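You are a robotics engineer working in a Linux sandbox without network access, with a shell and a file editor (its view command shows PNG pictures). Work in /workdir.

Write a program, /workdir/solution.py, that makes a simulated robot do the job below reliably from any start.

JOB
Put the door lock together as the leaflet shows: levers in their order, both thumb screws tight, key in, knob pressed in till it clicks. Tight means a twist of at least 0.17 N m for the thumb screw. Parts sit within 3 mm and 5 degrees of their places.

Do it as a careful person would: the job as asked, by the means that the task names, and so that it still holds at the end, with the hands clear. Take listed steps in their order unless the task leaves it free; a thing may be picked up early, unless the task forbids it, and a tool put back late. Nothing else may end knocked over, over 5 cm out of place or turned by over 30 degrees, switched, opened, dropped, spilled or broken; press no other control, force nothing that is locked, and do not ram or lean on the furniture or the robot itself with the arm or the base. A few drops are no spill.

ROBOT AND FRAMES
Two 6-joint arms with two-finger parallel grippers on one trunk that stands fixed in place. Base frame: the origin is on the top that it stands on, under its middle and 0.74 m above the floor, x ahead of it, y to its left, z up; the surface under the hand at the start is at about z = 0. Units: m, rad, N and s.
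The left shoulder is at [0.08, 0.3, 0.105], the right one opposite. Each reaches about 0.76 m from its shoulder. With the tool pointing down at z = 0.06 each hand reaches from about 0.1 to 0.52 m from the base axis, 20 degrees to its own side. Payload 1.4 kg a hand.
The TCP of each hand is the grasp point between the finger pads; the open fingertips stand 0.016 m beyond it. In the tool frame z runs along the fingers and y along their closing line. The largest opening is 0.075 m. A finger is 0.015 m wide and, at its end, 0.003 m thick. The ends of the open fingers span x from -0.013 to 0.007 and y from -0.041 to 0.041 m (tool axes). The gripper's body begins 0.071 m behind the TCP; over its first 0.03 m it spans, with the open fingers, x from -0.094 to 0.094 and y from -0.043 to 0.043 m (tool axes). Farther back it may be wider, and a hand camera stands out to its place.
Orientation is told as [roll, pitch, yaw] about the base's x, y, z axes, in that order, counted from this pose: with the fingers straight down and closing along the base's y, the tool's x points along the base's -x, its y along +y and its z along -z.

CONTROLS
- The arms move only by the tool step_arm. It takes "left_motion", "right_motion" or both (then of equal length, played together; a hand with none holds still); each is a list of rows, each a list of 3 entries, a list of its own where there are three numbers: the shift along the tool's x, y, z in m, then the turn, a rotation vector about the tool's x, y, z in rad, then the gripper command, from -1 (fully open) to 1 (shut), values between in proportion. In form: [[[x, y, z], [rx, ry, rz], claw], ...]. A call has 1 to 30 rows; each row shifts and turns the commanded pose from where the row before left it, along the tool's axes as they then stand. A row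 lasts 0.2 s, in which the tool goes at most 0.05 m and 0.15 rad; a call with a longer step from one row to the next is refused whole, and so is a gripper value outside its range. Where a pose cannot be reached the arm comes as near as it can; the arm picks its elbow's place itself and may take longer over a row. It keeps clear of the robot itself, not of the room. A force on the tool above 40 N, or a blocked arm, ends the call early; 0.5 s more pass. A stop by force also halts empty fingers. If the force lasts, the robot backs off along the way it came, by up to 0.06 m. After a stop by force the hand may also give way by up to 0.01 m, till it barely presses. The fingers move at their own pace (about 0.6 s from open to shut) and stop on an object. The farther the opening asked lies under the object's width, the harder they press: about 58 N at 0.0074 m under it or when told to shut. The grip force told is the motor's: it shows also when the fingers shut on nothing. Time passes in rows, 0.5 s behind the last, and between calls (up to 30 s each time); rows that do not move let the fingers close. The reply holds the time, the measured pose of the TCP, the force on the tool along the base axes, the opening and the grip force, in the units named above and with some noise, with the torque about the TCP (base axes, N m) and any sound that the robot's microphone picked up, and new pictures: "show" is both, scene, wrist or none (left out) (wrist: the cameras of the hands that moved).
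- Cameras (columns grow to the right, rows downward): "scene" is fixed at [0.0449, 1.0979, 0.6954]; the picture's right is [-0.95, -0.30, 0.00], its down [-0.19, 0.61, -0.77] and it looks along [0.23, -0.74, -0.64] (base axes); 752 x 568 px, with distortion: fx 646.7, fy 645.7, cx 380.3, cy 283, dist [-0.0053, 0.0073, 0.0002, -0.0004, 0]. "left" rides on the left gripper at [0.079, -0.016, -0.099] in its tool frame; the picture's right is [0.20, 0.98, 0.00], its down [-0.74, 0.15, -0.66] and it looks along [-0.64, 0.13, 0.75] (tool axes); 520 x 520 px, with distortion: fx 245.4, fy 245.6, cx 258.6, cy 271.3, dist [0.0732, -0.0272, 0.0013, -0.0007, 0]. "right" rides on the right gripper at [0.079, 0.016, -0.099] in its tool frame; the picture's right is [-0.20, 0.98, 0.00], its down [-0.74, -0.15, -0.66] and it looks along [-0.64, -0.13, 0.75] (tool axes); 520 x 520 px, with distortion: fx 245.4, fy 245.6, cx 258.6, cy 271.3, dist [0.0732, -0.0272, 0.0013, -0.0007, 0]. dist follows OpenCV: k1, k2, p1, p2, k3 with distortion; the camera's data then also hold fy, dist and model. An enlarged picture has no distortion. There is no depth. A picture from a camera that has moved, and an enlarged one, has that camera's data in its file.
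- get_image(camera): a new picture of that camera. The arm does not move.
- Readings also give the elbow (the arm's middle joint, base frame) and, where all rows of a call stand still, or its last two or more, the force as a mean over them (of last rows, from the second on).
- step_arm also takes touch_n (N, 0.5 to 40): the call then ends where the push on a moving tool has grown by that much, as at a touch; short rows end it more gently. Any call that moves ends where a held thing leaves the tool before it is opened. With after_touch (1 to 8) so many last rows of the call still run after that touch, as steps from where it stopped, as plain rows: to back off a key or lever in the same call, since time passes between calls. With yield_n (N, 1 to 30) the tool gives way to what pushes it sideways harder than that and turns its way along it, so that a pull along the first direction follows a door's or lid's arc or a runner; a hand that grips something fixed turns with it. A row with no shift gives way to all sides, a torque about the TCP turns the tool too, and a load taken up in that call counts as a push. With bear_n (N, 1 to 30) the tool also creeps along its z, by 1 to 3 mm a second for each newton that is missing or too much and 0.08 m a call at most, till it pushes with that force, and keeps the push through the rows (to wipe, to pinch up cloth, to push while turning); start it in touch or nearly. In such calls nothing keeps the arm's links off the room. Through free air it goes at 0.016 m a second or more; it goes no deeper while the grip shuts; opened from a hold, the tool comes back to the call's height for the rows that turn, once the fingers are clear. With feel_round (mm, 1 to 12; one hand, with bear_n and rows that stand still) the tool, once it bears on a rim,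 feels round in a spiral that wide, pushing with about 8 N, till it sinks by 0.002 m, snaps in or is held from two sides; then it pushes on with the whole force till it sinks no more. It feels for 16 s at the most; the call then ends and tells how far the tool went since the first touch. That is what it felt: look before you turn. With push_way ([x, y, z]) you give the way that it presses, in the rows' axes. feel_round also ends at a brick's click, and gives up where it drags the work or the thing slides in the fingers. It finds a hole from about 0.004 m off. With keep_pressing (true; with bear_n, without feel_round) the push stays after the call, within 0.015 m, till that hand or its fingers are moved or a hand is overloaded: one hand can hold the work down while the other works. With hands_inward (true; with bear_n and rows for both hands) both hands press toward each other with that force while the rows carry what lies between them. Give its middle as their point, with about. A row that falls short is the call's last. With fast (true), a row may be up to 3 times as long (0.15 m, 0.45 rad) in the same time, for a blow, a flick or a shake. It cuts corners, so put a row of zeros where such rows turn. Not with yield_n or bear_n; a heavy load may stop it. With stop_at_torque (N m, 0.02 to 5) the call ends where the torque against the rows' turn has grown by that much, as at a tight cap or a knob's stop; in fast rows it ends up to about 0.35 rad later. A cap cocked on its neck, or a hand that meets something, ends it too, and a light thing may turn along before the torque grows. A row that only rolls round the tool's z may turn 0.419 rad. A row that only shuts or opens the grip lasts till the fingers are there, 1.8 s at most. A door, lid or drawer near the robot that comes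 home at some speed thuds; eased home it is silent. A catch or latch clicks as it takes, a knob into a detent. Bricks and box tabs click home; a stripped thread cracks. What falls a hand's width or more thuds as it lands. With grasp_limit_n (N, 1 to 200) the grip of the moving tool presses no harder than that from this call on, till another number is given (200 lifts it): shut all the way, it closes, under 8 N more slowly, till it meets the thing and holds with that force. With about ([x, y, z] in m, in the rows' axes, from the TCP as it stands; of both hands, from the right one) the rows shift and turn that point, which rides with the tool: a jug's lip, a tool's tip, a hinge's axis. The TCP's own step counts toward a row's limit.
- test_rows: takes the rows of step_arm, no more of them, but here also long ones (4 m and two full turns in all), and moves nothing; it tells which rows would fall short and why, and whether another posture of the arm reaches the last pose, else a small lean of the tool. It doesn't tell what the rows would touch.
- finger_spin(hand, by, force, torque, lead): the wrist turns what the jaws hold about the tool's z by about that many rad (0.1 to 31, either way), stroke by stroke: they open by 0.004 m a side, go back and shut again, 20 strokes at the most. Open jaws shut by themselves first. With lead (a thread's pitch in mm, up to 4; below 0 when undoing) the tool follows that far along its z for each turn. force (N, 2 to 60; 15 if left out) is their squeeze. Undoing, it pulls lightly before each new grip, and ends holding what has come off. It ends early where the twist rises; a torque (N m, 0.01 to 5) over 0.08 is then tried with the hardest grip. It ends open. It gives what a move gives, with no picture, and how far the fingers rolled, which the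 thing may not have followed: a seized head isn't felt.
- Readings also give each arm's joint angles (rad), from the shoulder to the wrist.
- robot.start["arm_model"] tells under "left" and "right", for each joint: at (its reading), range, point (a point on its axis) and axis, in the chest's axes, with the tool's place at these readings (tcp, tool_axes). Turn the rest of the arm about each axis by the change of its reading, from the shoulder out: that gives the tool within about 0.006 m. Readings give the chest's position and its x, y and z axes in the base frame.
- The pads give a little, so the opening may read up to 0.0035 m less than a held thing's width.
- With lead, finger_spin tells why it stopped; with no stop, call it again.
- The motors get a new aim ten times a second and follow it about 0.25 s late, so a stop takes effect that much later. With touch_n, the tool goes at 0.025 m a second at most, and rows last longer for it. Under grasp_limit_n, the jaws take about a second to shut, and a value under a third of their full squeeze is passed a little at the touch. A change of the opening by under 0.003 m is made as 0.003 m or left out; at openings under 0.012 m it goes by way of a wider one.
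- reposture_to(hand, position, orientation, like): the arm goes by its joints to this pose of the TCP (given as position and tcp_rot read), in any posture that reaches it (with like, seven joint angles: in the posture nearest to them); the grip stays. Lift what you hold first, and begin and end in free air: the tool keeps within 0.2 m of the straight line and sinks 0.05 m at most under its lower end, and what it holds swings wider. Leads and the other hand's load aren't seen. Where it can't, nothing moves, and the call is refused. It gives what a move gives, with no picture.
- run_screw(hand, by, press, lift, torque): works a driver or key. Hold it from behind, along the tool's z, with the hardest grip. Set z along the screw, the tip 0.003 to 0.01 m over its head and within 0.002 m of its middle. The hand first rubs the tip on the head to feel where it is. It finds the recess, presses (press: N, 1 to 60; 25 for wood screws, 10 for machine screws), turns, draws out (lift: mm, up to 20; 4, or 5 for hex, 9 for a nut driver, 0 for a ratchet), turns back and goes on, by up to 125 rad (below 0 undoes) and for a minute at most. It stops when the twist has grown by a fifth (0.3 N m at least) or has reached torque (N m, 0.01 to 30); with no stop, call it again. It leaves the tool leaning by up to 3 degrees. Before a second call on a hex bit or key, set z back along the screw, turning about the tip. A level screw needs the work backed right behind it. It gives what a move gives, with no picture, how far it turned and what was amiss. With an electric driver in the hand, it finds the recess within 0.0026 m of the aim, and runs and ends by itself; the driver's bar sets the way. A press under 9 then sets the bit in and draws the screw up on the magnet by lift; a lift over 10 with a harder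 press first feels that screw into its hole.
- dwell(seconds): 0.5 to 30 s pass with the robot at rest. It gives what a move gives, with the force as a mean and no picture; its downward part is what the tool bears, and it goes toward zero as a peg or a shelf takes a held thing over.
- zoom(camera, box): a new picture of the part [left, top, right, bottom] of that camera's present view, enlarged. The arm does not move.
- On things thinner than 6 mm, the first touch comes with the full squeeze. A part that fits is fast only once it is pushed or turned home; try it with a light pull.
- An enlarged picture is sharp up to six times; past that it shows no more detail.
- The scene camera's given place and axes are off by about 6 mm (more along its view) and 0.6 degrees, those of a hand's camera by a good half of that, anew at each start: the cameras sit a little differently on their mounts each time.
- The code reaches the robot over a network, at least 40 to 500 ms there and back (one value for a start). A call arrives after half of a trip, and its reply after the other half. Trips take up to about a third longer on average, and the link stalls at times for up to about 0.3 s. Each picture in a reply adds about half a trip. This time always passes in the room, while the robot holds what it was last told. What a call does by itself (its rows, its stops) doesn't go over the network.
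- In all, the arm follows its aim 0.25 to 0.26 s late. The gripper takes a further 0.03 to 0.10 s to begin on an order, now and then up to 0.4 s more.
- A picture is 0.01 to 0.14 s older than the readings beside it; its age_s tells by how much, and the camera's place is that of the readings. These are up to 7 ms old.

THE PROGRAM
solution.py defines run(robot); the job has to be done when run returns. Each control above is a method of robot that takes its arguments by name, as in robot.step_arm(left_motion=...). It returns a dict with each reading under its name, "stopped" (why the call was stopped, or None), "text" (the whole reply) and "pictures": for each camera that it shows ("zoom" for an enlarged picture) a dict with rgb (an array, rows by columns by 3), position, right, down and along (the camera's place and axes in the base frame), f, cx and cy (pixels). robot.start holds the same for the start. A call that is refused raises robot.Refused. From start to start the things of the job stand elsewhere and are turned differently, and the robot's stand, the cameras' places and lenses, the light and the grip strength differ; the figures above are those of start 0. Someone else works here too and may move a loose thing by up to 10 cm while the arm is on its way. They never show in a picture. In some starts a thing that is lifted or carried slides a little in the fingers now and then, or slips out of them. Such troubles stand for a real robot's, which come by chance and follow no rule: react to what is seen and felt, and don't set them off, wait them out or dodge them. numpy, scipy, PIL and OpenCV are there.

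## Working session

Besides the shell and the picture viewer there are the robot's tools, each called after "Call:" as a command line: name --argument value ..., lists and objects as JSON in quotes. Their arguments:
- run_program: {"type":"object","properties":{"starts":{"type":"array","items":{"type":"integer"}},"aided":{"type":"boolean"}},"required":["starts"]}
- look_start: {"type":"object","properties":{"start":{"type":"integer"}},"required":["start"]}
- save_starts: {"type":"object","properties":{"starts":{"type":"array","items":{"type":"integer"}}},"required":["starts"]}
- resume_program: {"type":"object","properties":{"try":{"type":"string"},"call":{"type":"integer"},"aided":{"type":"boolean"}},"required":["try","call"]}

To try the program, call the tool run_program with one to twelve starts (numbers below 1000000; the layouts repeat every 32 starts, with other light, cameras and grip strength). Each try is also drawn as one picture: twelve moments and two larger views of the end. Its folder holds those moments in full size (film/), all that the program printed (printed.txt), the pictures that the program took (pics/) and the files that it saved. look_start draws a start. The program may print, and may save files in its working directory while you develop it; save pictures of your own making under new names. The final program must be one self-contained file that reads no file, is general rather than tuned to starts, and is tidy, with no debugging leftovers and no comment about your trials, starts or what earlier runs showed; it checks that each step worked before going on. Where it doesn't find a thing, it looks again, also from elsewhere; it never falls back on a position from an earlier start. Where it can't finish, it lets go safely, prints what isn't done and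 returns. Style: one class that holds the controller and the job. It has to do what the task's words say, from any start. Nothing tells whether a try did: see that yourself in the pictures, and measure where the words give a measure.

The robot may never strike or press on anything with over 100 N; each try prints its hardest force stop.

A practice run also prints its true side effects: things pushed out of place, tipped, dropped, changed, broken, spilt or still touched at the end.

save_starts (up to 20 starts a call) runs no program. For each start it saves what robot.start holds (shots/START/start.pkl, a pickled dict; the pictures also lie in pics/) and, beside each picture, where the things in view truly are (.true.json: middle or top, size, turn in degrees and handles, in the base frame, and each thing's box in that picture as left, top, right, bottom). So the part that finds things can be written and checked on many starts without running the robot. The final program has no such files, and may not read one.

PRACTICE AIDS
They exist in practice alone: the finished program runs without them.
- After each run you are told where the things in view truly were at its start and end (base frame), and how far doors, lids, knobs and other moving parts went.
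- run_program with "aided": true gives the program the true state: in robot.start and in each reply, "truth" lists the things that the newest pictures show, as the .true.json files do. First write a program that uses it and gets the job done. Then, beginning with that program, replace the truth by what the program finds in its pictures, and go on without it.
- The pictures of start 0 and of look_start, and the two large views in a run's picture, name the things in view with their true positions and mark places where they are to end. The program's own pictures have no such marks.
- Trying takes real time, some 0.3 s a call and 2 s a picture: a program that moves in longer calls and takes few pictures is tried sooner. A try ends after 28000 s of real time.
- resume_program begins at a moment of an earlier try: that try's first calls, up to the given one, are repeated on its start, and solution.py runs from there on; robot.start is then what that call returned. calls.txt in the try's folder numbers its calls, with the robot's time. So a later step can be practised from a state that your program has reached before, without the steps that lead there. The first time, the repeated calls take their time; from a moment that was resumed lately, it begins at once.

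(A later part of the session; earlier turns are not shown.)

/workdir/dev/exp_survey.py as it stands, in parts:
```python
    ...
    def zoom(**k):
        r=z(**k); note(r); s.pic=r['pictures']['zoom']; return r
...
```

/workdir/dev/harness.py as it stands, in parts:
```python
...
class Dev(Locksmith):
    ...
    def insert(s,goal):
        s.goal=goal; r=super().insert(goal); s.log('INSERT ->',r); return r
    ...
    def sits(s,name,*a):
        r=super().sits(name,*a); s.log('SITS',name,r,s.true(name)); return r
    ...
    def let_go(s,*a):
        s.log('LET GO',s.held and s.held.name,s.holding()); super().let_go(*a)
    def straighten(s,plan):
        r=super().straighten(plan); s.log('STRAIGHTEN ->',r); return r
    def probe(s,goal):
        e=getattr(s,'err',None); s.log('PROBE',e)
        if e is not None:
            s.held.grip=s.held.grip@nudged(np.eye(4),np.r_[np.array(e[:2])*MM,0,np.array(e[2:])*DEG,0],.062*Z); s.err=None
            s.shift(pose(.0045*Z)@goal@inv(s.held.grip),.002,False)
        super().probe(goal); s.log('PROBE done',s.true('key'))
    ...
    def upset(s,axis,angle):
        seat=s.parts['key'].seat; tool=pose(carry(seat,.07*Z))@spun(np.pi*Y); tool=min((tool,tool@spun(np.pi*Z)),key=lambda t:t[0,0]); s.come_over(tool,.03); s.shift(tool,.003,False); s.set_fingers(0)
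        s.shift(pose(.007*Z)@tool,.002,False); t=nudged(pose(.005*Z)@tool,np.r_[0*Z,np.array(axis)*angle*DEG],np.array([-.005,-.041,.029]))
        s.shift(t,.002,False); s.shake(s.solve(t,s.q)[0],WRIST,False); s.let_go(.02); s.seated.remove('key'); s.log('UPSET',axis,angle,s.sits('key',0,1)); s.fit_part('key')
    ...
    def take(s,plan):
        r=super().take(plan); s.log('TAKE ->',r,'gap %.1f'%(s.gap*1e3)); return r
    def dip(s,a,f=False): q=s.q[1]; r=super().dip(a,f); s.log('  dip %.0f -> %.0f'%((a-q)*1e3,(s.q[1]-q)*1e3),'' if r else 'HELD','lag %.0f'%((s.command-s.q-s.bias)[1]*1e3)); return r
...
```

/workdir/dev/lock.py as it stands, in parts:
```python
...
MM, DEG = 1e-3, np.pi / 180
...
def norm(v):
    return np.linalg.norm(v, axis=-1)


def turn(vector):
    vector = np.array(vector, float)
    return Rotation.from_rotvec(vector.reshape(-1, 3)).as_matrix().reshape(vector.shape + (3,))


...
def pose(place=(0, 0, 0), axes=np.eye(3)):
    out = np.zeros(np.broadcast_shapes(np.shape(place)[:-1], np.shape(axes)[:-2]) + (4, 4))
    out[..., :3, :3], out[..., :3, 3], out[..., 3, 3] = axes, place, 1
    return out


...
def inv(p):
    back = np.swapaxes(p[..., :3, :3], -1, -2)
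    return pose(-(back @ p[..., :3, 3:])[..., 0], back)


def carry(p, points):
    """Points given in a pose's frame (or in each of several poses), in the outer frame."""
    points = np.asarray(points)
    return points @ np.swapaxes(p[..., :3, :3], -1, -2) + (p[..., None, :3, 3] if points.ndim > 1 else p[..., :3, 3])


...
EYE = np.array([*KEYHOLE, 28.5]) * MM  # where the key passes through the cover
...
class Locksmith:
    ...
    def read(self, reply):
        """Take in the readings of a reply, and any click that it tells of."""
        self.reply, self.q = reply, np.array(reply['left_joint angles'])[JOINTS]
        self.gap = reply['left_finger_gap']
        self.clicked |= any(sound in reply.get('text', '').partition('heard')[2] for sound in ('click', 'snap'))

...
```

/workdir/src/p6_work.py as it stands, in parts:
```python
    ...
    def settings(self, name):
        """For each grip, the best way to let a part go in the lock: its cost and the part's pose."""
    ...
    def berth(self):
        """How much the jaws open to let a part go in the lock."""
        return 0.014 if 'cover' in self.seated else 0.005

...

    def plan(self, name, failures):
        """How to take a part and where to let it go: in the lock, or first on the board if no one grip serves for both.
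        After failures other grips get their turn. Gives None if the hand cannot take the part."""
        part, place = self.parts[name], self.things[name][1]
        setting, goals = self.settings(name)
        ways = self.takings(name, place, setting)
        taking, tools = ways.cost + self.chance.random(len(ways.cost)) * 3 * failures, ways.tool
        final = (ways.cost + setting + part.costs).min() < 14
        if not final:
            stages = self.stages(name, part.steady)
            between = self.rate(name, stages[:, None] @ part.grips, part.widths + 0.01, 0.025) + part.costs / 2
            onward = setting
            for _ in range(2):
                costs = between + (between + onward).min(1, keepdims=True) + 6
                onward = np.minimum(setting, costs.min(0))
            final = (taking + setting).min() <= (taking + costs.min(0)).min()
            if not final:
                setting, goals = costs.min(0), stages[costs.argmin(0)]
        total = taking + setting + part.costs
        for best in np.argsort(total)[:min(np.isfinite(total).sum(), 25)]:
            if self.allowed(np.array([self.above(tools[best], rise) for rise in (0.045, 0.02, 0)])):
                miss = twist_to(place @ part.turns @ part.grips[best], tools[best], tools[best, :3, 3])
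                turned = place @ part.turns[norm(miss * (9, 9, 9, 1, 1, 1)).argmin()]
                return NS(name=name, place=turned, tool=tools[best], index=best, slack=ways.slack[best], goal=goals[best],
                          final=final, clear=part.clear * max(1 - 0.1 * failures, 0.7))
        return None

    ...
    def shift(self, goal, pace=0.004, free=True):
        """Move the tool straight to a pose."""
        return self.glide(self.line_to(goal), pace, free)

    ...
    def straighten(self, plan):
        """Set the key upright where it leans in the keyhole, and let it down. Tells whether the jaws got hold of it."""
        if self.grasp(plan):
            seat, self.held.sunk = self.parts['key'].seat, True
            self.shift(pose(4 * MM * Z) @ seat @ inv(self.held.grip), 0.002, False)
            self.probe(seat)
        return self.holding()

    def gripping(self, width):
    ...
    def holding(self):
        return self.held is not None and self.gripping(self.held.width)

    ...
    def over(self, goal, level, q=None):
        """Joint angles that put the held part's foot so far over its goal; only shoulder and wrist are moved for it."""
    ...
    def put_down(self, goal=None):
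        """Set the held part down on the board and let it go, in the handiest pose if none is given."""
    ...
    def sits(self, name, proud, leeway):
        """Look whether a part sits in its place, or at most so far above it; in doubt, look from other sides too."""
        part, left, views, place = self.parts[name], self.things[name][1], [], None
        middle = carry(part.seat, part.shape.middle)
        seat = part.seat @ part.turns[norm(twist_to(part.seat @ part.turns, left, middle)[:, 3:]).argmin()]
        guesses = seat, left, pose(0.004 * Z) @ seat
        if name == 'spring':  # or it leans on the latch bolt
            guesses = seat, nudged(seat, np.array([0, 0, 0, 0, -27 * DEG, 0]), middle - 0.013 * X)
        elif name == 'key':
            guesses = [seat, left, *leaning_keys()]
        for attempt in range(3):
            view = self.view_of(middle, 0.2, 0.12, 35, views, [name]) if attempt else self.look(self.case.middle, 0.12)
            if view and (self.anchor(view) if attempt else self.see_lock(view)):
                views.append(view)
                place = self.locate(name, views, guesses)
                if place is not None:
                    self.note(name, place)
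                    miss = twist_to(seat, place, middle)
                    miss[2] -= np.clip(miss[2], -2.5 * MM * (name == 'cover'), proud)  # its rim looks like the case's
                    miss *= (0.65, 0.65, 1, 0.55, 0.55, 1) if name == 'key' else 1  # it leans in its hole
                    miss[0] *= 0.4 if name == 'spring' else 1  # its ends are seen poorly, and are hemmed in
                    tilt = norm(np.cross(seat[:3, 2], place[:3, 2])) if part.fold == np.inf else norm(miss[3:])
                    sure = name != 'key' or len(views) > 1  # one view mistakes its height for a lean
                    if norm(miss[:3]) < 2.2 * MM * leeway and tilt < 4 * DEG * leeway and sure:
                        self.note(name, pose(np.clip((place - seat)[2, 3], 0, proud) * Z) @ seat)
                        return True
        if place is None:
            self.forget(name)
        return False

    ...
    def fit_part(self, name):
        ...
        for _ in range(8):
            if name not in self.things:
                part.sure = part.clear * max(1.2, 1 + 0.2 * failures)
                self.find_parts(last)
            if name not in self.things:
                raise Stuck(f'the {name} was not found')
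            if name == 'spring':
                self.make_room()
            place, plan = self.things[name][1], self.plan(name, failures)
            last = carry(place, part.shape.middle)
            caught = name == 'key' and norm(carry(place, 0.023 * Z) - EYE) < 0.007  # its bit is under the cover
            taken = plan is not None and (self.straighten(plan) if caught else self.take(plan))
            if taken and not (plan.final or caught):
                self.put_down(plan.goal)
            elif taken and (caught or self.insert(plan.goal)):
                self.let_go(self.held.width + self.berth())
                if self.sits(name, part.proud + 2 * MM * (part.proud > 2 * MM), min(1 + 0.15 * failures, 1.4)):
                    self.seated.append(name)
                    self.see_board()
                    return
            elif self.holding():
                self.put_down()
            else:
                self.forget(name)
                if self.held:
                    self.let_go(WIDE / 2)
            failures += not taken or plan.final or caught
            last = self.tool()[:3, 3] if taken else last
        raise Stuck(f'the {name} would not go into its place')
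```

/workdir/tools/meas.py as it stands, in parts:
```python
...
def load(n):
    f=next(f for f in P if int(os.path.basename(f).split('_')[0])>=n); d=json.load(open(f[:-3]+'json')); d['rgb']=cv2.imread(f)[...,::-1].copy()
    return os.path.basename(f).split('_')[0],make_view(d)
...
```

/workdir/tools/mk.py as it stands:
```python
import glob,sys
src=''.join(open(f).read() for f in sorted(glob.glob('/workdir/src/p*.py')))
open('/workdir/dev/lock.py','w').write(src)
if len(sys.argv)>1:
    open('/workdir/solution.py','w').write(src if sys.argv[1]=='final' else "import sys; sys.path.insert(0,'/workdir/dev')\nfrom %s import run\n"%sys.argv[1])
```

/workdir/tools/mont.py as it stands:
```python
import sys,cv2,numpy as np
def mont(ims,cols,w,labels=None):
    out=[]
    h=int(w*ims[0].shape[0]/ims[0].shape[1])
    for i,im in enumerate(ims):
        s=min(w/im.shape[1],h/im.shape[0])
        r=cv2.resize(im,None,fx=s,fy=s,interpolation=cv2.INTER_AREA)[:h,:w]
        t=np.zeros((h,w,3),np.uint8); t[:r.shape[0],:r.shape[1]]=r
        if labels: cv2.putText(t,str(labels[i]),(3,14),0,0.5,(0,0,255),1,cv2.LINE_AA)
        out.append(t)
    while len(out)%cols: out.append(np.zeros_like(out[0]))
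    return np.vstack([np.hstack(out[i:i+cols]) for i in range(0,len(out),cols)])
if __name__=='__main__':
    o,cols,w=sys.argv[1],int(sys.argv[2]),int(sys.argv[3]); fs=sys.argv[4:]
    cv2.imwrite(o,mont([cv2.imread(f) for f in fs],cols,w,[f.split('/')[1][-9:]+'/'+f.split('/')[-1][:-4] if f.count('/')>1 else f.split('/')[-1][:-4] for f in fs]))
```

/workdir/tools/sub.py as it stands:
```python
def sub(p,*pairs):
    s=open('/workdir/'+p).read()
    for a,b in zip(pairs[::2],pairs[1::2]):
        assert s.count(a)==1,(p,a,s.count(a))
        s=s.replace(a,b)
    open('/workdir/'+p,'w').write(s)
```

```bash
cd /workdir && python - <<'EOF'
import sys; sys.path.insert(0,'tools')
from sub import sub
sub('src/p6_work.py',
'''    def plan(self, name, failures):
        """How to take a part and where to let it go: in the lock, or first on the board if no one grip serves for both.
        After failures other grips get their turn. Gives None if the hand cannot take the part."""
        part, place = self.parts[name], self.things[name][1]
        setting, goals = self.settings(name)
''',
'''    def plan(self, name, failures, caught=False):
        """How to take a part and where to let it go: in the lock, or first on the board if no one grip serves for both.
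        After failures other grips get their turn. Gives None if the hand cannot take the part."""
        part, place = self.parts[name], self.things[name][1]
        setting, goals = self.settings(name)
        if caught:  # a key that leans in the keyhole is taken by its bow's faces
            setting = np.where(part.widths < 0.01, np.minimum(setting, 10), np.inf)
''',
'''        final = (ways.cost + setting + part.costs).min() < 14
''',
'''        final = caught or (ways.cost + setting + part.costs).min() < 14
''',
'''            self.shift(pose(4 * MM * Z) @ seat @ inv(self.held.grip), 0.002, False)
            self.probe(seat)
''',
'''            self.shift(pose(4 * MM * Z) @ seat @ inv(self.held.grip), 0.002, False)
            self.dip(self.over(seat, -3 * MM)[1])
            self.probe(seat)
''',
'''        part, left, views, place = self.parts[name], self.things[name][1], [], None
        middle = carry(part.seat, part.shape.middle)
''',
'''        part, views, place = self.parts[name], [], None
        middle, left = carry(part.seat, part.shape.middle), self.things[name][1] if name in self.things else part.seat
''',
'''(0.65, 0.65, 1, 0.55, 0.55, 1) if name == 'key' else 1''',
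'''(0.55, 0.55, 1, 0.5, 0.5, 1) if name == 'key' else 1''',
'''            place, plan = self.things[name][1], self.plan(name, failures)
            last = carry(place, part.shape.middle)
            caught = name == 'key' and norm(carry(place, 0.023 * Z) - EYE) < 0.007  # its bit is under the cover
            taken = plan is not None and (self.straighten(plan) if caught else self.take(plan))
            if taken and not (plan.final or caught):
                self.put_down(plan.goal)
            elif taken and (caught or self.insert(plan.goal)):
                self.let_go(self.held.width + self.berth())
                if self.sits(''',
'''            place = self.things[name][1]
            caught = name == 'key' and norm(carry(place, 0.023 * Z) - EYE) < 0.007  # its bit is under the cover
            plan, last = self.plan(name, failures, caught), carry(place, part.shape.middle)
            taken = plan is not None and (self.straighten(plan) if caught else self.take(plan))
            if taken and not plan.final:
                self.put_down(plan.goal)
            elif caught or taken and (self.insert(plan.goal) or name == 'key' and not self.holding()):
                if self.held:
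                    self.let_go(self.held.width + self.berth())
                if self.sits(''',
'''            failures += not taken or plan.final or caught
''',
'''            failures += not taken or plan.final
''')
EOF
sed -n 95,125p dev/harness.py; grep -n "def plan" -A6 dev/harness.py; grep -n "UPSET\|sits\|plan " runs/044_start149/log.txt | cut -c1-220 | head -40
```

```text
    def let_go(s,*a):
        s.log('LET GO',s.held and s.held.name,s.holding()); super().let_go(*a)
    def straighten(s,plan):
        r=super().straighten(plan); s.log('STRAIGHTEN ->',r); return r
    def probe(s,goal):
        e=getattr(s,'err',None); s.log('PROBE',e)
        if e is not None:
            s.held.grip=s.held.grip@nudged(np.eye(4),np.r_[np.array(e[:2])*MM,0,np.array(e[2:])*DEG,0],.062*Z); s.err=None
            s.shift(pose(.0045*Z)@goal@inv(s.held.grip),.002,False)
        super().probe(goal); s.log('PROBE done',s.true('key'))
    def make_room(s):
        s.log('ROOM'); super().make_room(); s.log('ROOM done',s.true('latch bolt'))
    def upset(s,axis,angle):
        seat=s.parts['key'].seat; tool=pose(carry(seat,.07*Z))@spun(np.pi*Y); tool=min((tool,tool@spun(np.pi*Z)),key=lambda t:t[0,0]); s.come_over(tool,.03); s.shift(tool,.003,False); s.set_fingers(0)
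        s.shift(pose(.007*Z)@tool,.002,False); t=nudged(pose(.005*Z)@tool,np.r_[0*Z,np.array(axis)*angle*DEG],np.array([-.005,-.041,.029]))
        s.shift(t,.002,False); s.shake(s.solve(t,s.q)[0],WRIST,False); s.let_go(.02); s.seated.remove('key'); s.log('UPSET',axis,angle,s.sits('key',0,1)); s.fit_part('key')
    def shove(s,mm):
        P=s.plan('latch bolt',0); assert s.grasp(P); t=pose(mm*MM*X)@s.tool(); s.shift(t,.001,False); s.shake(s.solve(t,s.q)[0],WRIST,False); s.let_go(s.held.width+.01); s.note('latch bolt',s.parts['latch bolt'].seat); s.log('SHOVED')
    def throw(s,name,ball,heading):
        K=s.parts[name]; P=s.plan(name,0); assert s.take(P); s.keep('throw')
        R=[turn(Z*(heading+a)*DEG)@tipped(0,-73) for a in range(0,360,20)]; G=[]
        for r in R:
            p=pose((0,0,0),r); c=carry(p,(0,0,.067)); low=carry(p,K.shape.skin)[:,2].min(); b=carry(s.stand,(*ball,0))
            G+=list(pose((b[0]-c[0],b[1]-c[1],TABLE-low+.001))@p@spun(np.outer(np.arange(0,360,4),Z)*DEG))
        G=np.array(G); c=s.rate(name,G@inv(s.held.grip),s.held.width+.01,.025); s.log('THROW',c.min()); assert np.isfinite(c.min()); s.put_down(G[c.argmin()]); s.forget(name)
    def take(s,plan):
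        r=super().take(plan); s.log('TAKE ->',r,'gap %.1f'%(s.gap*1e3)); return r
    def dip(s,a,f=False): q=s.q[1]; r=super().dip(a,f); s.log('  dip %.0f -> %.0f'%((a-q)*1e3,(s.q[1]-q)*1e3),'' if r else 'HELD','lag %.0f'%((s.command-s.q-s.bias)[1]*1e3)); return r
    def shake(s,aim,joints=1,*a):
        q=s.q; super().shake(aim,joints,*a); s.log('  shake',np.round((aim-q)*1e3*joints),'miss',np.round((s.q-np.where(joints,aim,q))*1e3))
    def anchor(s,view,*a):
60:    def plan(s,name,k=0):
61-        t=time.time(); P=super().plan(name,k)
62-        if P is None: s.log('PLAN',name,'NONE',pp(s.things[name][1])); s.keep('noplan '+name); return P
63-        G=s.parts[name].grips[P.index]; g=P.goal@G
64-        s.log('PLAN',name,k,'final' if P.final else 'STAGE','at',P.tool[:3,3]*1e3,'tip',carry(G,TIP*Z)*1e3,'w %.1f+%.0f'%(s.parts[name].widths[P.index]*1e3,P.slack*1e3),'lean %.0f/%.0f'%tuple(np.degrees(np.arccos(-np.array([P.tool[2,2],g[2,2]]).clip(-1,1)))),'goal',pp(P.goal).round(),'%.0fs'%(time.time()-t)); return P
65-    def fit_part(s,name): super().fit_part(name); s.keep(name)
66-    def fasten(s,name): super().fasten(name); s.keep('tight '+name)
26:UPSET (0, 1, 0) 9 False
181:UPSET (0, 1, 0) -9 False
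253:UPSET (1, 0, 0) 9 False
438:    s.shift(t,.002,False); s.shake(s.solve(t,s.q)[0],WRIST,False); s.let_go(.02); s.seated.remove('key'); s.log('UPSET',axis,angle,s.sits('key',0,1)); s.fit_part('key')
```

```bash
cd /workdir && sed -i 's/def plan(s,name,k=0):/def plan(s,name,k=0,*a):/; s/P=super().plan(name,k)/P=super().plan(name,k,*a)/' dev/harness.py && grep -n "def make" -A14 dev/harness.py && head -8 runs/044_start149/log.txt | cut -c1-200; ls runs/043_start149/*.pkl; grep -n "checkpoint" runs/043_start149/log.txt
```

```text
34:    def make(c,robot,ck=None):
35-        s=c.__new__(c); R=Rob(robot,s.log)
36-        if ck:
37-            d=pickle.load(open(ck,'rb')); now=robot.start; R.start=d.pop('start'); R.n=d.pop('n')
38-        s.__init__(R)
39-        if ck:
40-            vars(s).update(d); s.things={n:(s.parts[n].shape,p) for n,p in d['things'].items()}
41-            s.blind=0
42-            if isinstance(s.bounds,dict): s.foot=s.bounds['shoulder'][1]; s.floor=TABLE; s.bounds=[v for k,v in s.bounds.items() if k!='unseen']
43-            s.held=d['held'] and NS(shape=s.parts[d['held']['name']].shape,**d['held'])
44-            s.fixed=[(s.case,np.eye(4))]+[(b,d.get('board',np.eye(4))) for b in board_shapes()]
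45-            if 'left_joint angles' in now: s.read(now)
46-        s.t0=time.time(); return s
47-    def look(s,*a):
48-        s.v=super().look(*a); return s.v
--
105:    def make_room(s):
106-        s.log('ROOM'); super().make_room(); s.log('ROOM done',s.true('latch bolt'))
107-    def upset(s,axis,angle):
108-        seat=s.parts['key'].seat; tool=pose(carry(seat,.07*Z))@spun(np.pi*Y); tool=min((tool,tool@spun(np.pi*Z)),key=lambda t:t[0,0]); s.come_over(tool,.03); s.shift(tool,.003,False); s.set_fingers(0)
109-        s.shift(pose(.007*Z)@tool,.002,False); t=nudged(pose(.005*Z)@tool,np.r_[0*Z,np.array(axis)*angle*DEG],np.array([-.005,-.041,.029]))
110-        s.shift(t,.002,False); s.shake(s.solve(t,s.q)[0],WRIST,False); s.let_go(.02); s.seated.remove('key'); s.log('UPSET',axis,angle,s.sits('key',0,1)); s.fit_part('key')
111-    def shove(s,mm):
112-        P=s.plan('latch bolt',0); assert s.grasp(P); t=pose(mm*MM*X)@s.tool(); s.shift(t,.001,False); s.shake(s.solve(t,s.q)[0],WRIST,False); s.let_go(s.held.width+.01); s.note('latch bolt',s.parts['latch bolt'].seat); s.log('SHOVED')
113-    def throw(s,name,ball,heading):
114-        K=s.parts[name]; P=s.plan(name,0); assert s.take(P); s.keep('throw')
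115-        R=[turn(Z*(heading+a)*DEG)@tipped(0,-73) for a in range(0,360,20)]; G=[]
116-        for r in R:
117-            p=pose((0,0,0),r); c=carry(p,(0,0,.067)); low=carry(p,K.shape.skin)[:,2].min(); b=carry(s.stand,(*ball,0))
118-            G+=list(pose((b[0]-c[0],b[1]-c[1],TABLE-low+.001))@p@spun(np.outer(np.arange(0,360,4),Z)*DEG))
119-        G=np.array(G); c=s.rate(name,G@inv(s.held.grip),s.held.width+.01,.025); s.log('THROW',c.min()); assert np.isfinite(c.min()); s.put_down(G[c.argmin()]); s.forget(name)
   [223] step 17  z115.6 F[ 1.9 -3.   2.3] T0.05 gap30.0 g0  
  anchor 224 True [ 0.3  0.4 -0.1]
   [225] step 5  z100.0 F[ 4.9 -2.1  1. ] T-0.05 gap30.0 g0  
   [226] step 9  z100.8 F[ 0.5 -0.6  0.8] T-0.02 gap30.0 g0  
  shake [ 2. -6. -1.  3.  6.  8.] miss [ 5.  1.  2. -1.  1.  4.]
   [228] step 3  z92.3 F[-0.4 -0.7  1.6] T0.05 gap30.0 g0  
   [229] step 9  z93.3 F[ 1.1 -1.5  0.3] T0.06 gap30.0 g0  
  shake [ 0.  2. -7.  2.  3.  8.] miss [-3.  0.  1. -0.  1. -8.]
runs/043_start149/ck_cover.pkl
runs/043_start149/ck_found.pkl
runs/043_start149/ck_key.pkl
runs/043_start149/ck_lock.pkl
12:== checkpoint lock call 12 t 29 real 26 {'step': 19, 'zoom': 4}
110:== checkpoint found call 107 t 272 real 333 {'step': 176, 'zoom': 49, 'test': 0}
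202:== checkpoint cover call 163 t 365 real 464 {'step': 287, 'zoom': 64, 'test': 0}
296:== checkpoint key call 222 t 445 real 598 {'step': 397, 'zoom': 80, 'test': 0}
```

```bash
cd /workdir && cat > dev/cfg.json <<'EOF'
{"ck":"/workdir/runs/043_start149/ck_key.pkl","parts":["s.upset((1,0,0),9)","s.upset((1,0,0),-9)","s.upset((0,1,0),9)"]}
EOF
python tools/mk.py exp
```

```text
(no output)
```

Call:
resume_program --try "043_start149" --call 222 --aided true

```text
start 149: the program ran to its end; ended at 719 s after 128 calls; force stops 0; side effects: none; picture: runs/046_start149/film.png
truly, at the start (base frame, m): latch bolt middle [0.424, 0.46, 0.022], turned 72.0 degrees; spindle follower middle [0.281, 0.368, 0.026], turned 95.0 degrees; coil spring middle [0.211, 0.52, 0.018], turned 104.0 degrees; dead bolt middle [0.282, 0.62, 0.022], turned 82.0 degrees; brass lock lever middle [0.31, 0.064, 0.023], turned -90.0 degrees; copper lock lever middle [0.2, 0.064, 0.023], turned -90.0 degrees; blued lock lever middle [0.255, 0.064, 0.023], turned -90.0 degrees; lock cover middle [0.425, 0.035, 0.03], turned -90.0 degrees; thumb screw middle [0.416, 0.222, 0.025], turned 61.0 degrees; thumb screw middle [0.138, 0.321, 0.013], turned 176.0 degrees; door knob middle [0.392, 0.644, 0.024], turned 8.0 degrees; lock case middle [0.33, 0.25, 0.026], turned -90.0 degrees; lock parts board middle [0.33, 0.25, 0.026], turned -90.0 degrees; striped cloth middle [0.626, -0.116, 0.026], its own corners [[0.558, -0.107, 0.001], [0.621, -0.235, 0.001], [0.604, -0.209, 0.057], [0.653, 0.046, 0.001]], 18% lying open; door lock leaflet middle [0.603, 0.592, 0.133], turned -90.0 degrees
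truly, at the end (base frame, m): latch bolt middle [0.424, 0.46, 0.022], turned 72.0 degrees; spindle follower middle [0.281, 0.368, 0.026], turned 95.0 degrees; coil spring middle [0.211, 0.52, 0.018], turned 104.0 degrees; dead bolt middle [0.282, 0.62, 0.022], turned 82.0 degrees; brass lock lever middle [0.31, 0.064, 0.023], turned -90.0 degrees; blued lock lever middle [0.255, 0.064, 0.023], turned -90.0 degrees; lock cover middle [0.331, 0.25, 0.045], turned -90.0 degrees; door key middle [0.29, 0.257, 0.053], turned -90.0 degrees; thumb screw middle [0.416, 0.222, 0.025], turned 61.0 degrees; thumb screw middle [0.138, 0.321, 0.013], turned 176.0 degrees; door knob middle [0.392, 0.644, 0.024], turned 8.0 degrees; lock case middle [0.33, 0.25, 0.026], turned -90.0 degrees; lock parts board middle [0.33, 0.25, 0.026], turned -90.0 degrees; striped cloth middle [0.626, -0.116, 0.026], its own corners [[0.558, -0.107, 0.001], [0.621, -0.235, 0.001], [0.604, -0.209, 0.057], [0.653, 0.046, 0.001]], 18% lying open
2 350 471
```

```bash
cd /workdir; grep -v "^   \[\|^  shake\|^  dip\|^  anchor" runs/046_start149/log.txt | cut -c1-230 | head -90
```

```text
LET GO None False
  locate 237 1 [-1.4 -2.9  4.2] [12.2 -4.6  0.8]
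  locate 239 2 [-1.9 -2.6  4. ] [11.8  1.   0.8]
  locate 241 3 [-1.1 -2.8  4.2] [11.4 -0.9  1. ]
SITS key False [([0.286, 0.256, 0.056], -90.0, 10)]
UPSET (1, 0, 0) 9 False
PLAN key 0 final at [ -7.2 -47.7  79.3] tip [ 0.  0. 54.] w 4.8+14 lean 3/0 goal [ -6. -41.   4.   0.   0.   0.] 0s
  grasp 244 key score 0.56 n 181 [ 0.5 -0.  -0.7] [-1.9 -1.5  1.2]
  grasp 247 key score 0.43 n 211 [-1.9  0.9  0.9] [ 1.6  0.1 -0.5]
PROBE None
  WATCH 256 off [-1.7 -0.4  1. ] [-1.8  0.5  0.9] L [0.5 0.7 0.3] 
PROBE done [([0.289, 0.256, 0.053], -89.0, 2)]
STRAIGHTEN -> True
LET GO key True
  locate 261 1 [-1.1  0.4  1.5] [ 1.7  1.  -0.2]
  locate 263 2 [-0.3  0.7 -0.4] [ 1.8  1.7 -0.2]
SITS key True [([0.288, 0.255, 0.053], -89.0, 0)]
== checkpoint key call 264 t 530 real 141 {'step': 115, 'zoom': 13}
LET GO None False
  locate 279 1 [1.6 3.6 2.1] [-11.4  -0.9  -3.2]
  locate 281 2 [0.7 3.8 4.4] [-11.1  -1.4  -3.2]
  locate 283 3 [1.1 4.3 4.8] [-11.3  -1.1  -3.2]
SITS key False [([0.292, 0.254, 0.056], -92.0, 12)]
UPSET (1, 0, 0) -9 False
PLAN key 0 final at [ -5.  -32.8  80. ] tip [ 0.  0. 54.] w 4.8+14 lean 3/0 goal [ -6. -41.   4.   0.   0.   0.] 0s
  grasp 287 key score 0.49 n 181 [-1.2 -1.2  0.4] [-0.5 -0.2  1. ]
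  grasp 291 key score 0.45 n 183 [-0.6 -0.   0.6] [ 0.1 -0.7 -0.1]
PROBE None
  WATCH 298 off [0.1 0.6 1.4] [2.  0.3 0.9] L [ 0.5  0.2 -0.9] 
PROBE done [([0.289, 0.254, 0.053], -89.0, 1)]
STRAIGHTEN -> True
LET GO key True
  locate 303 1 [-1.3  0.1 -1.4] [-0.5 -5.1 -0.2]
  locate 305 2 [-3.   0.9 -0.9] [ 1.4 -1.6 -0.2]
SITS key True [([0.29, 0.257, 0.053], -89.0, 4)]
== checkpoint key call 306 t 619 real 292 {'step': 243, 'zoom': 23}
LET GO None False
  locate 322 1 [ 4.6 -0.3  0.6] [ 0.1 20.6 -0.7]
  locate 324 2 [ 5.1 -0.4  1.8] [ 0.3 16.7 -0.4]
  locate 326 3 [ 5.3 -0.3  1.8] [ 0.3 16.2  0.1]
SITS key False [([0.29, 0.25, 0.056], -90.0, 17)]
UPSET (0, 1, 0) 9 False
PLAN key 0 final at [  7.6 -41.4  74.8] tip [ 1.3  0.  54.1] w 4.8+14 lean 7/9 goal [ -6. -41.   4.   0.   0.   0.] 0s
  grasp 329 key score 0.53 n 172 [-0.2 -0.   0.5] [-0.5  0.9 -0.1]
  grasp 332 key score 0.54 n 169 [-0.5 -0.1  0.3] [-0.1  0.1  0.1]
PROBE None
  WATCH 342 off [ 1.6  0.2 -0.6] [-2.4  0.3 -0.6] L [0.5 1.6 0. ] 
PROBE done [([0.29, 0.255, 0.053], -90.0, 1)]
STRAIGHTEN -> True
LET GO key True
  locate 347 1 [-2.1  1.2  0.8] [-1.6 -5.1 -0.9]
  locate 349 2 [-3.   1.1  1.3] [-1.6 -4.3 -0.4]
SITS key True [([0.29, 0.257, 0.053], -90.0, 5)]
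== checkpoint key call 350 t 716 real 471 {'step': 397, 'zoom': 34}
```

```bash
cd /workdir && echo '{}' > dev/cfg.json && python tools/mk.py final && cp solution.py dev/final_v2.py && awk 'length>130' solution.py | wc -l && python -m pyflakes solution.py 2>&1 | head
```

```text
0
python3.13: No module named pyflakes
```

Call:
run_program --starts '[151,152,153,154]'

```text
start 151: the program ran to its end; ended at 2077 s after 1128 calls; force stops 0; side effects: none; picture: runs/047_start151/film.png
truly, at the start (base frame, m): latch bolt middle [0.445, 0.619, 0.022], turned 113.0 degrees; spindle follower middle [0.246, 0.395, 0.026], turned -8.0 degrees; coil spring middle [0.132, 0.435, 0.006], turned 41.0 degrees; dead bolt middle [0.205, 0.535, 0.022], turned 81.0 degrees; brass lock lever middle [0.31, 0.064, 0.023], turned -90.0 degrees; copper lock lever middle [0.2, 0.064, 0.023], turned -90.0 degrees; blued lock lever middle [0.255, 0.064, 0.023], turned -90.0 degrees; lock cover middle [0.425, 0.035, 0.03], turned -90.0 degrees; thumb screw middle [0.122, 0.15, 0.013], turned 94.0 degrees; thumb screw middle [0.25, 0.309, 0.025], turned 85.0 degrees; door knob middle [0.312, 0.584, 0.028], turned -105.0 degrees; lock case middle [0.33, 0.25, 0.026], turned -90.0 degrees; lock parts board middle [0.33, 0.25, 0.026], turned -90.0 degrees; striped cloth middle [0.626, -0.116, 0.026], its own corners [[0.558, -0.107, 0.001], [0.621, -0.235, 0.001], [0.604, -0.209, 0.057], [0.653, 0.046, 0.001]], 18% lying open; door lock leaflet middle [0.609, 0.569, 0.133], turned -92.0 degrees
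truly, at the end (base frame, m): latch bolt middle [0.356, 0.227, 0.029], turned -89.0 degrees; dead bolt middle [0.309, 0.223, 0.029], turned -90.0 degrees; lock cover middle [0.331, 0.251, 0.045], turned -90.0 degrees; door key middle [0.29, 0.259, 0.053], turned -90.0 degrees; thumb screw middle [0.332, 0.199, 0.044], turned 119.0 degrees; thumb screw middle [0.328, 0.309, 0.043], turned 163.0 degrees; door knob middle [0.357, 0.271, 0.059], turned -179.0 degrees; lock case middle [0.33, 0.251, 0.026], turned -90.0 degrees; lock parts board middle [0.33, 0.25, 0.026], turned -90.0 degrees; striped cloth middle [0.626, -0.116, 0.026], its own corners [[0.558, -0.107, 0.001], [0.621, -0.235, 0.001], [0.604, -0.209, 0.057], [0.653, 0.046, 0.001]], 18% lying open; door lock leaflet middle [0.609, 0.569, 0.133], turned -92.0 degrees
The lock is put together.

start 152: the program ran to its end; ended at 2252 s after 1215 calls; force stops 0; side effects: none; picture: runs/047_start152/film.png
truly, at the start (base frame, m): latch bolt middle [0.423, 0.416, 0.022], turned -117.0 degrees; spindle follower middle [0.284, 0.608, 0.026], turned 77.0 degrees; coil spring middle [0.184, 0.456, 0.018], turned -66.0 degrees; dead bolt middle [0.293, 0.471, 0.022], turned -115.0 degrees; brass lock lever middle [0.31, 0.064, 0.023], turned -90.0 degrees; copper lock lever middle [0.2, 0.064, 0.023], turned -90.0 degrees; blued lock lever middle [0.255, 0.064, 0.023], turned -90.0 degrees; lock cover middle [0.425, 0.035, 0.03], turned -90.0 degrees; door key middle [0.205, 0.198, 0.05], turned -90.0 degrees; thumb screw middle [0.247, 0.368, 0.025], turned 87.0 degrees; door knob middle [0.337, 0.712, 0.016], turned 178.0 degrees; lock case middle [0.33, 0.25, 0.026],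 turned -90.0 degrees; lock parts board middle [0.33, 0.25, 0.026], turned -90.0 degrees; door lock leaflet middle [0.604, 0.526, 0.133], turned -89.0 degrees; striped cloth middle [0.626, -0.116, 0.026], its own corners [[0.558, -0.107, 0.001], [0.621, -0.235, 0.001], [0.604, -0.209, 0.057], [0.653, 0.046, 0.001]], 18% lying open
truly, at the end (base frame, m): latch bolt middle [0.355, 0.226, 0.029], turned -90.0 degrees; dead bolt middle [0.308, 0.224, 0.029], turned -90.0 degrees; lock cover middle [0.33, 0.25, 0.045], turned -90.0 degrees; door key middle [0.289, 0.256, 0.053], turned -90.0 degrees; thumb screw middle [0.328, 0.308, 0.043], turned 2.0 degrees; thumb screw middle [0.332, 0.198, 0.044], turned -102.0 degrees; door knob middle [0.356, 0.27, 0.059], turned -179.0 degrees; lock case middle [0.33, 0.25, 0.026], turned -90.0 degrees; lock parts board middle [0.33, 0.25, 0.026], turned -90.0 degrees; striped cloth middle [0.626, -0.116, 0.026], its own corners [[0.558, -0.107, 0.001], [0.621, -0.235, 0.001], [0.604, -0.209, 0.057], [0.653, 0.046, 0.001]], 18% lying open; door lock leaflet middle [0.604, 0.526, 0.133], turned -89.0 degrees
The lock is put together.

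start 153: the program ran to its end; ended at 2077 s after 1096 calls; force stops 0; side effects: none; picture: runs/047_start153/film.png
truly, at the start (base frame, m): latch bolt middle [0.416, 0.454, 0.022], turned -90.0 degrees; spindle follower middle [0.468, 0.377, 0.026], turned -103.0 degrees; coil spring middle [0.418, 0.357, 0.018], turned -170.0 degrees; dead bolt middle [0.176, 0.465, 0.025], turned 180.0 degrees; brass lock lever middle [0.31, 0.064, 0.023], turned -90.0 degrees; copper lock lever middle [0.2, 0.064, 0.023], turned -90.0 degrees; blued lock lever middle [0.255, 0.064, 0.023], turned -90.0 degrees; lock cover middle [0.425, 0.035, 0.03], turned -90.0 degrees; door key middle [0.205, 0.198, 0.05], turned -90.0 degrees; thumb screw middle [0.194, 0.508, 0.025], turned 56.0 degrees; thumb screw middle [0.227, 0.381, 0.025], turned 11.0 degrees; door knob middle [0.379, 0.616, 0.028], turned 0.0 degrees; lock case middle [0.33, 0.25, 0.026], turned -90.0 degrees; lock parts board middle [0.33, 0.25, 0.026], turned -90.0 degrees; striped cloth middle [0.626, -0.116, 0.026], its own corners [[0.558, -0.107, 0.001], [0.621, -0.235, 0.001], [0.604, -0.209, 0.057], [0.653, 0.046, 0.001]], 18% lying open; door lock leaflet middle [0.611, 0.573, 0.133], turned -88.0 degrees
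truly, at the end (base frame, m): latch bolt middle [0.356, 0.226, 0.029], turned -90.0 degrees; spindle follower middle [0.356, 0.275, 0.03], turned -90.0 degrees; coil spring middle [0.355, 0.308, 0.025], turned 89.0 degrees; dead bolt middle [0.308, 0.223, 0.029], turned -90.0 degrees; lock cover middle [0.33, 0.25, 0.045], turned -90.0 degrees; door key middle [0.289, 0.258, 0.053], turned -90.0 degrees; thumb screw middle [0.328, 0.308, 0.043], turned -151.0 degrees; thumb screw middle [0.332, 0.198, 0.043], turned -143.0 degrees; door knob middle [0.356, 0.27, 0.059], turned -180.0 degrees; lock case middle [0.33, 0.25, 0.026], turned -90.0 degrees; lock parts board middle [0.33, 0.25, 0.026], turned -90.0 degrees; striped cloth middle [0.626, -0.116, 0.026], its own corners [[0.558, -0.107, 0.001], [0.621, -0.235, 0.001], [0.604, -0.209, 0.057], [0.653, 0.046, 0.001]], 18% lying open; door lock leaflet middle [0.611, 0.573, 0.133], turned -88.0 degrees
The lock is put together.

start 154: the program ran to its end; ended at 1916 s after 975 calls; force stops 0; side effects: none; picture: runs/047_start154/film.png
truly, at the start (base frame, m): latch bolt middle [0.42, 0.39, 0.022], turned 87.0 degrees; spindle follower middle [0.205, 0.491, 0.026], turned -119.0 degrees; coil spring middle [0.243, 0.303, 0.018], turned -40.0 degrees; dead bolt middle [0.29, 0.477, 0.022], turned -75.0 degrees; brass lock lever middle [0.31, 0.064, 0.023], turned -90.0 degrees; copper lock lever middle [0.2, 0.064, 0.023], turned -90.0 degrees; blued lock lever middle [0.255, 0.064, 0.023], turned -90.0 degrees; lock cover middle [0.425, 0.035, 0.03], turned -90.0 degrees; thumb screw middle [0.124, 0.435, 0.013], turned 120.0 degrees; thumb screw middle [0.142, 0.056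, 0.013], turned -114.0 degrees; door knob middle [0.351, 0.693, 0.015], turned -43.0 degrees; lock case middle [0.33, 0.25, 0.026], turned -90.0 degrees; lock parts board middle [0.33, 0.25, 0.026], turned -90.0 degrees; striped cloth middle [0.626, -0.116, 0.026], its own corners [[0.558, -0.107, 0.001], [0.621, -0.235, 0.001], [0.604, -0.209, 0.057], [0.653, 0.046, 0.001]], 18% lying open; door lock leaflet middle [0.609, 0.562, 0.133], turned -91.0 degrees
truly, at the end (base frame, m): latch bolt middle [0.355, 0.225, 0.029], turned -90.0 degrees; dead bolt middle [0.308, 0.224, 0.029], turned -90.0 degrees; lock cover middle [0.33, 0.25, 0.045], turned -90.0 degrees; door key middle [0.288, 0.257, 0.053], turned -91.0 degrees; thumb screw middle [0.327, 0.308, 0.043], turned -101.0 degrees; thumb screw middle [0.332, 0.198, 0.044], turned 119.0 degrees; door knob middle [0.355, 0.27, 0.059], turned -179.0 degrees; lock case middle [0.329, 0.25, 0.026], turned -90.0 degrees; lock parts board middle [0.33, 0.25, 0.026], turned -90.0 degrees; striped cloth middle [0.626, -0.116, 0.026], its own corners [[0.558, -0.107, 0.001], [0.621, -0.235, 0.001], [0.604, -0.209, 0.057], [0.653, 0.046, 0.001]], 18% lying open; door lock leaflet middle [0.609, 0.562, 0.133], turned -91.0 degrees
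The lock is put together.
```

```bash
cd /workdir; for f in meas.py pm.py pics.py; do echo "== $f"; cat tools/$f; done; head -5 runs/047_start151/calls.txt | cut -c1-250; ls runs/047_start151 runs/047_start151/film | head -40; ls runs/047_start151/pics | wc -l
```

```text
== meas.py
"""meas.py RUN caseX part[,part] picnumbers...: fit the case, then parts near their seats, in recorded pictures"""
import sys,json,glob,os; sys.path.insert(0,'/workdir/dev')
from lock import *
from d import draw
np.set_printoptions(precision=1,suppress=True,linewidth=250)
R='/workdir/runs/'+sys.argv[1]; cx=float(sys.argv[2]); names=sys.argv[3].split(',')
parts=lock_parts(); case=build(case_solids(),pitch=1.8)
P=sorted(glob.glob(R+'/pics/*zoom.png'),key=lambda f:int(os.path.basename(f).split('_')[0]))
def load(n):
    f=next(f for f in P if int(os.path.basename(f).split('_')[0])>=n); d=json.load(open(f[:-3]+'json')); d['rgb']=cv2.imread(f)[...,::-1].copy()
    return os.path.basename(f).split('_')[0],make_view(d)
C=pose((cx,.25,.012),turn(-90*DEG*Z)); ims=[]; corr=np.eye(4)
for n in sys.argv[4:]:
    n,v=load(int(n)); v.pose=inv(C)@v.pose
    marks=joined([(case,np.eye(4))]+([(parts['cover'].shape,parts['cover'].seat)] if 'key' in names or 'knob' in names else []),case.middle,.2)
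    f=max((track(v,marks,e,14,3,[]) for e in (np.eye(4),corr,pose(.012*Z),pose(-.012*Z))),key=lambda f:f.score); f=refine(v,marks,f.pose,spread(20,5),[],(2,1,.7)); corr=f.pose
    v.pose=inv(f.pose)@v.pose; out=[]; items=list(marks.members)
    for name in names:
        p=parts[name]; g=track(v,p.shape,p.seat,(4,2,1),(1,1,3),list(marks.members)); d=twist_to(p.seat,g.pose,carry(p.seat,p.shape.middle)); items.append((p.shape,g.pose))
        out.append(f'{name} {g.score:.2f} {d[:3]*1e3} {np.degrees(d[3:])}')
    print(n,'case %.2f'%f.score,'; '.join(out)); ims.append(cv2.resize(draw(v,items,[],scale=2,gamma=.7,rad=14),(500,500)))
while len(ims)%3: ims.append(ims[0]*0)
cv2.imwrite('/workdir/view/m.jpg',np.vstack([np.hstack(ims[i:i+3]) for i in range(0,len(ims),3)]))
== pm.py
"""pm.py RUN cols width t1 t2 ...: montage of the zoom pictures nearest after these times (or #N picture numbers)"""
import sys,glob,os,subprocess
R='/workdir/runs/'+sys.argv[1]
Z=[float(c[1]) for c in (l.split() for l in open(R+'/calls.txt')) if c[3]=='zoom']
P=sorted(glob.glob(R+'/pics/*zoom.png'),key=lambda f:int(os.path.basename(f).split('_')[0]))
F=[]
for a in sys.argv[4:]:
    if a[0]=='n': F.append(next(f for f in P if int(os.path.basename(f).split('_')[0])>=int(a[1:])))
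    else: F.append(next(f for t,f in zip(Z,P) if t>=float(a)))
subprocess.run(['python','/workdir/tools/mont.py','/workdir/view/m.jpg',sys.argv[2],sys.argv[3]]+F)
== pics.py
"""pics.py RUN t0 t1: list pictures (with the call's time) in a span of the robot's time"""
import sys,glob,json,os,re
R='/workdir/runs/'+sys.argv[1]; t0,t1=map(float,sys.argv[2:4])
calls=[l.split() for l in open(R+'/calls.txt')]
Z=[(int(c[0]),float(c[1])) for c in calls if c[3]=='zoom']
P=sorted(glob.glob(R+'/pics/*zoom.json'),key=lambda f:int(os.path.basename(f).split('_')[0]))
if len(Z)!=len(P): print('counts',len(Z),len(P))
for (n,t),f in zip(Z,P):
    if t0<=t<=t1:
        d=json.load(open(f)); p,a=d['position'],d['along']; k=-(p[2]-.02)/a[2]
        print(os.path.basename(f).split('_')[0],'c%d t%.0f cam %.0f %.0f %.0f f%.0f'%(n,t,*[v*1e3 for v in p],d['f']),end=' | ')
1 6.5 s step_arm
2 6.6 s zoom
3 7.0 s zoom
4 14.2 s step_arm
5 16.2 s step_arm
runs/047_start151:
calls.txt
film
film.png
pics
printed.txt
solution.py

runs/047_start151/film:
00_0s.png
01_45s.png
02_114s.png
03_200s.png
04_349s.png
05_487s.png
06_746s.png
07_1024s.png
08_1261s.png
09_1481s.png
10_1831s.png
11_2077s.png
740
```

```bash
cd /workdir && cat > tools/inside.py <<'EOF'
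"""inside.py RUN...: the last picture of the open lock before the cover is fetched, and the end picture"""
import sys,glob,json,os,numpy as np,cv2
rows=[]
for run in sys.argv[1:]:
    R='/workdir/runs/'+run
    P=sorted(glob.glob(R+'/pics/*zoom.json'),key=lambda f:int(os.path.basename(f).split('_')[0])); A=[]
    for f in P:
        d=json.load(open(f)); h,w=cv2.imread(f[:-4]+'png').shape[:2] if not A else (h,w)
        p=np.array(d['position']); a=np.array(d['along'])+np.array(d['right'])*(w/2-d['cx'])/d['f']+np.array(d['down'])*(h/2-d['cy'])/d['f']
        A.append((p-a*(p[2]-.025)/a[2])[:2] if p[2]<.6 else np.array([9,9]))
    A=np.array(A); case=np.median(A[len(A)//3:],0)
    near=np.linalg.norm(A-case,axis=1)<.05; cov=np.linalg.norm(A-case-(.095,-.215),axis=1)<.05
    ks=[k for k in range(60,len(A)-2) if cov[k] and cov[k+1] and near[k-1] and near[k-2]]
    k=ks[-1] if len(ks)==1 else ks[0] if ks else None
    print(run,case.round(3),[os.path.basename(P[j]).split('_')[0] for j in ks])
    if k: rows.append([cv2.putText(cv2.resize(((cv2.imread(P[j][:-4]+'png')/255)**.7*255).astype(np.uint8),(480,480)),run[4:]+' '+os.path.basename(P[j])[:4],(5,20),0,.7,(0,255,255),2) for j in (k-1,)][0])
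while len(rows)%2: rows.append(rows[0]*0)
cv2.imwrite('/workdir/view/m.jpg',np.vstack([np.hstack(rows[i:i+2]) for i in range(0,len(rows),2)]))
EOF
python tools/inside.py 047_start151 047_start152 047_start153 047_start154
```

```text
047_start151 [0.334 0.25 ] []
047_start152 [0.329 0.251] []
047_start153 [0.33  0.253] []
047_start154 [0.333 0.246] []Traceback (most recent call last):
  File "/workdir/tools/inside.py", line 18, in <module>
    cv2.imwrite('/workdir/view/m.jpg',np.vstack([np.hstack(rows[i:i+2]) for i in range(0,len(rows),2)]))
                                      ~~~~~~~~~^^^^^^^^^^^^^^^^^^^^^^^^^^^^^^^^^^^^^^^^^^^^^^^^^^^^^^^^
    return _nx.concatenate(arrs, 0, dtype=dtype, casting=casting)
           ~~~~~~~~~~~~~~~^^^^^^^^^^^^^^^^^^^^^^^^^^^^^^^^^^^^^^^
ValueError: need at least one array to concatenate
```

View /workdir/view/m.jpg

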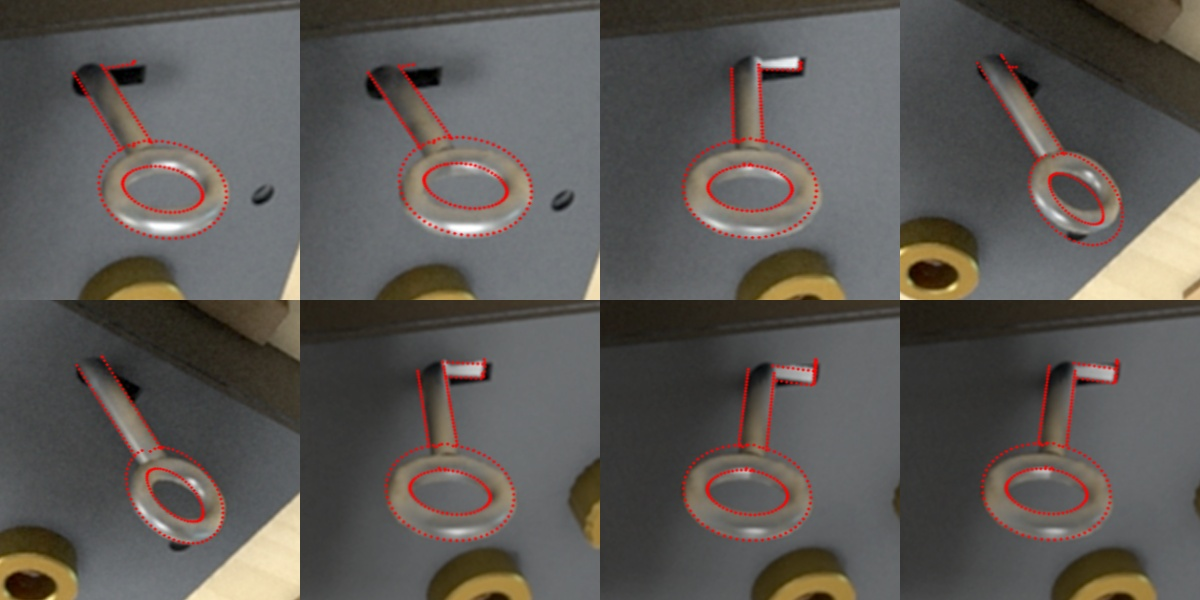

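```bash
cd /workdir && python - <<'EOF'
s=open('tools/inside.py').read()
s=s.replace("ks=[k for k in range(60,len(A)-2) if cov[k] and cov[k+1] and near[k-1] and near[k-2]]","ks=[k-1 for k in range(90,len(A)-2) if cov[k] and cov[k+1] and not cov[k-1]]+[k for k in range(90,len(A)-2) if 0]")
s=s.replace("for j in (k-1,)","for j in (max(i for i in range(k+1) if np.linalg.norm(A[i]-case)<.09 and i<k),)")
s=s.replace("k=ks[-1] if len(ks)==1 else ks[0] if ks else None","k=ks[-1] if ks else None")
open('tools/inside.py','w').write(s)
EOF
python tools/inside.py 047_start151 047_start152 047_start153 047_start154
```

```text
047_start151 [0.334 0.25 ] ['656']
047_start152 [0.329 0.251] ['544']
047_start153 [0.33  0.253] ['529']
047_start154 [0.333 0.246] ['516']
```

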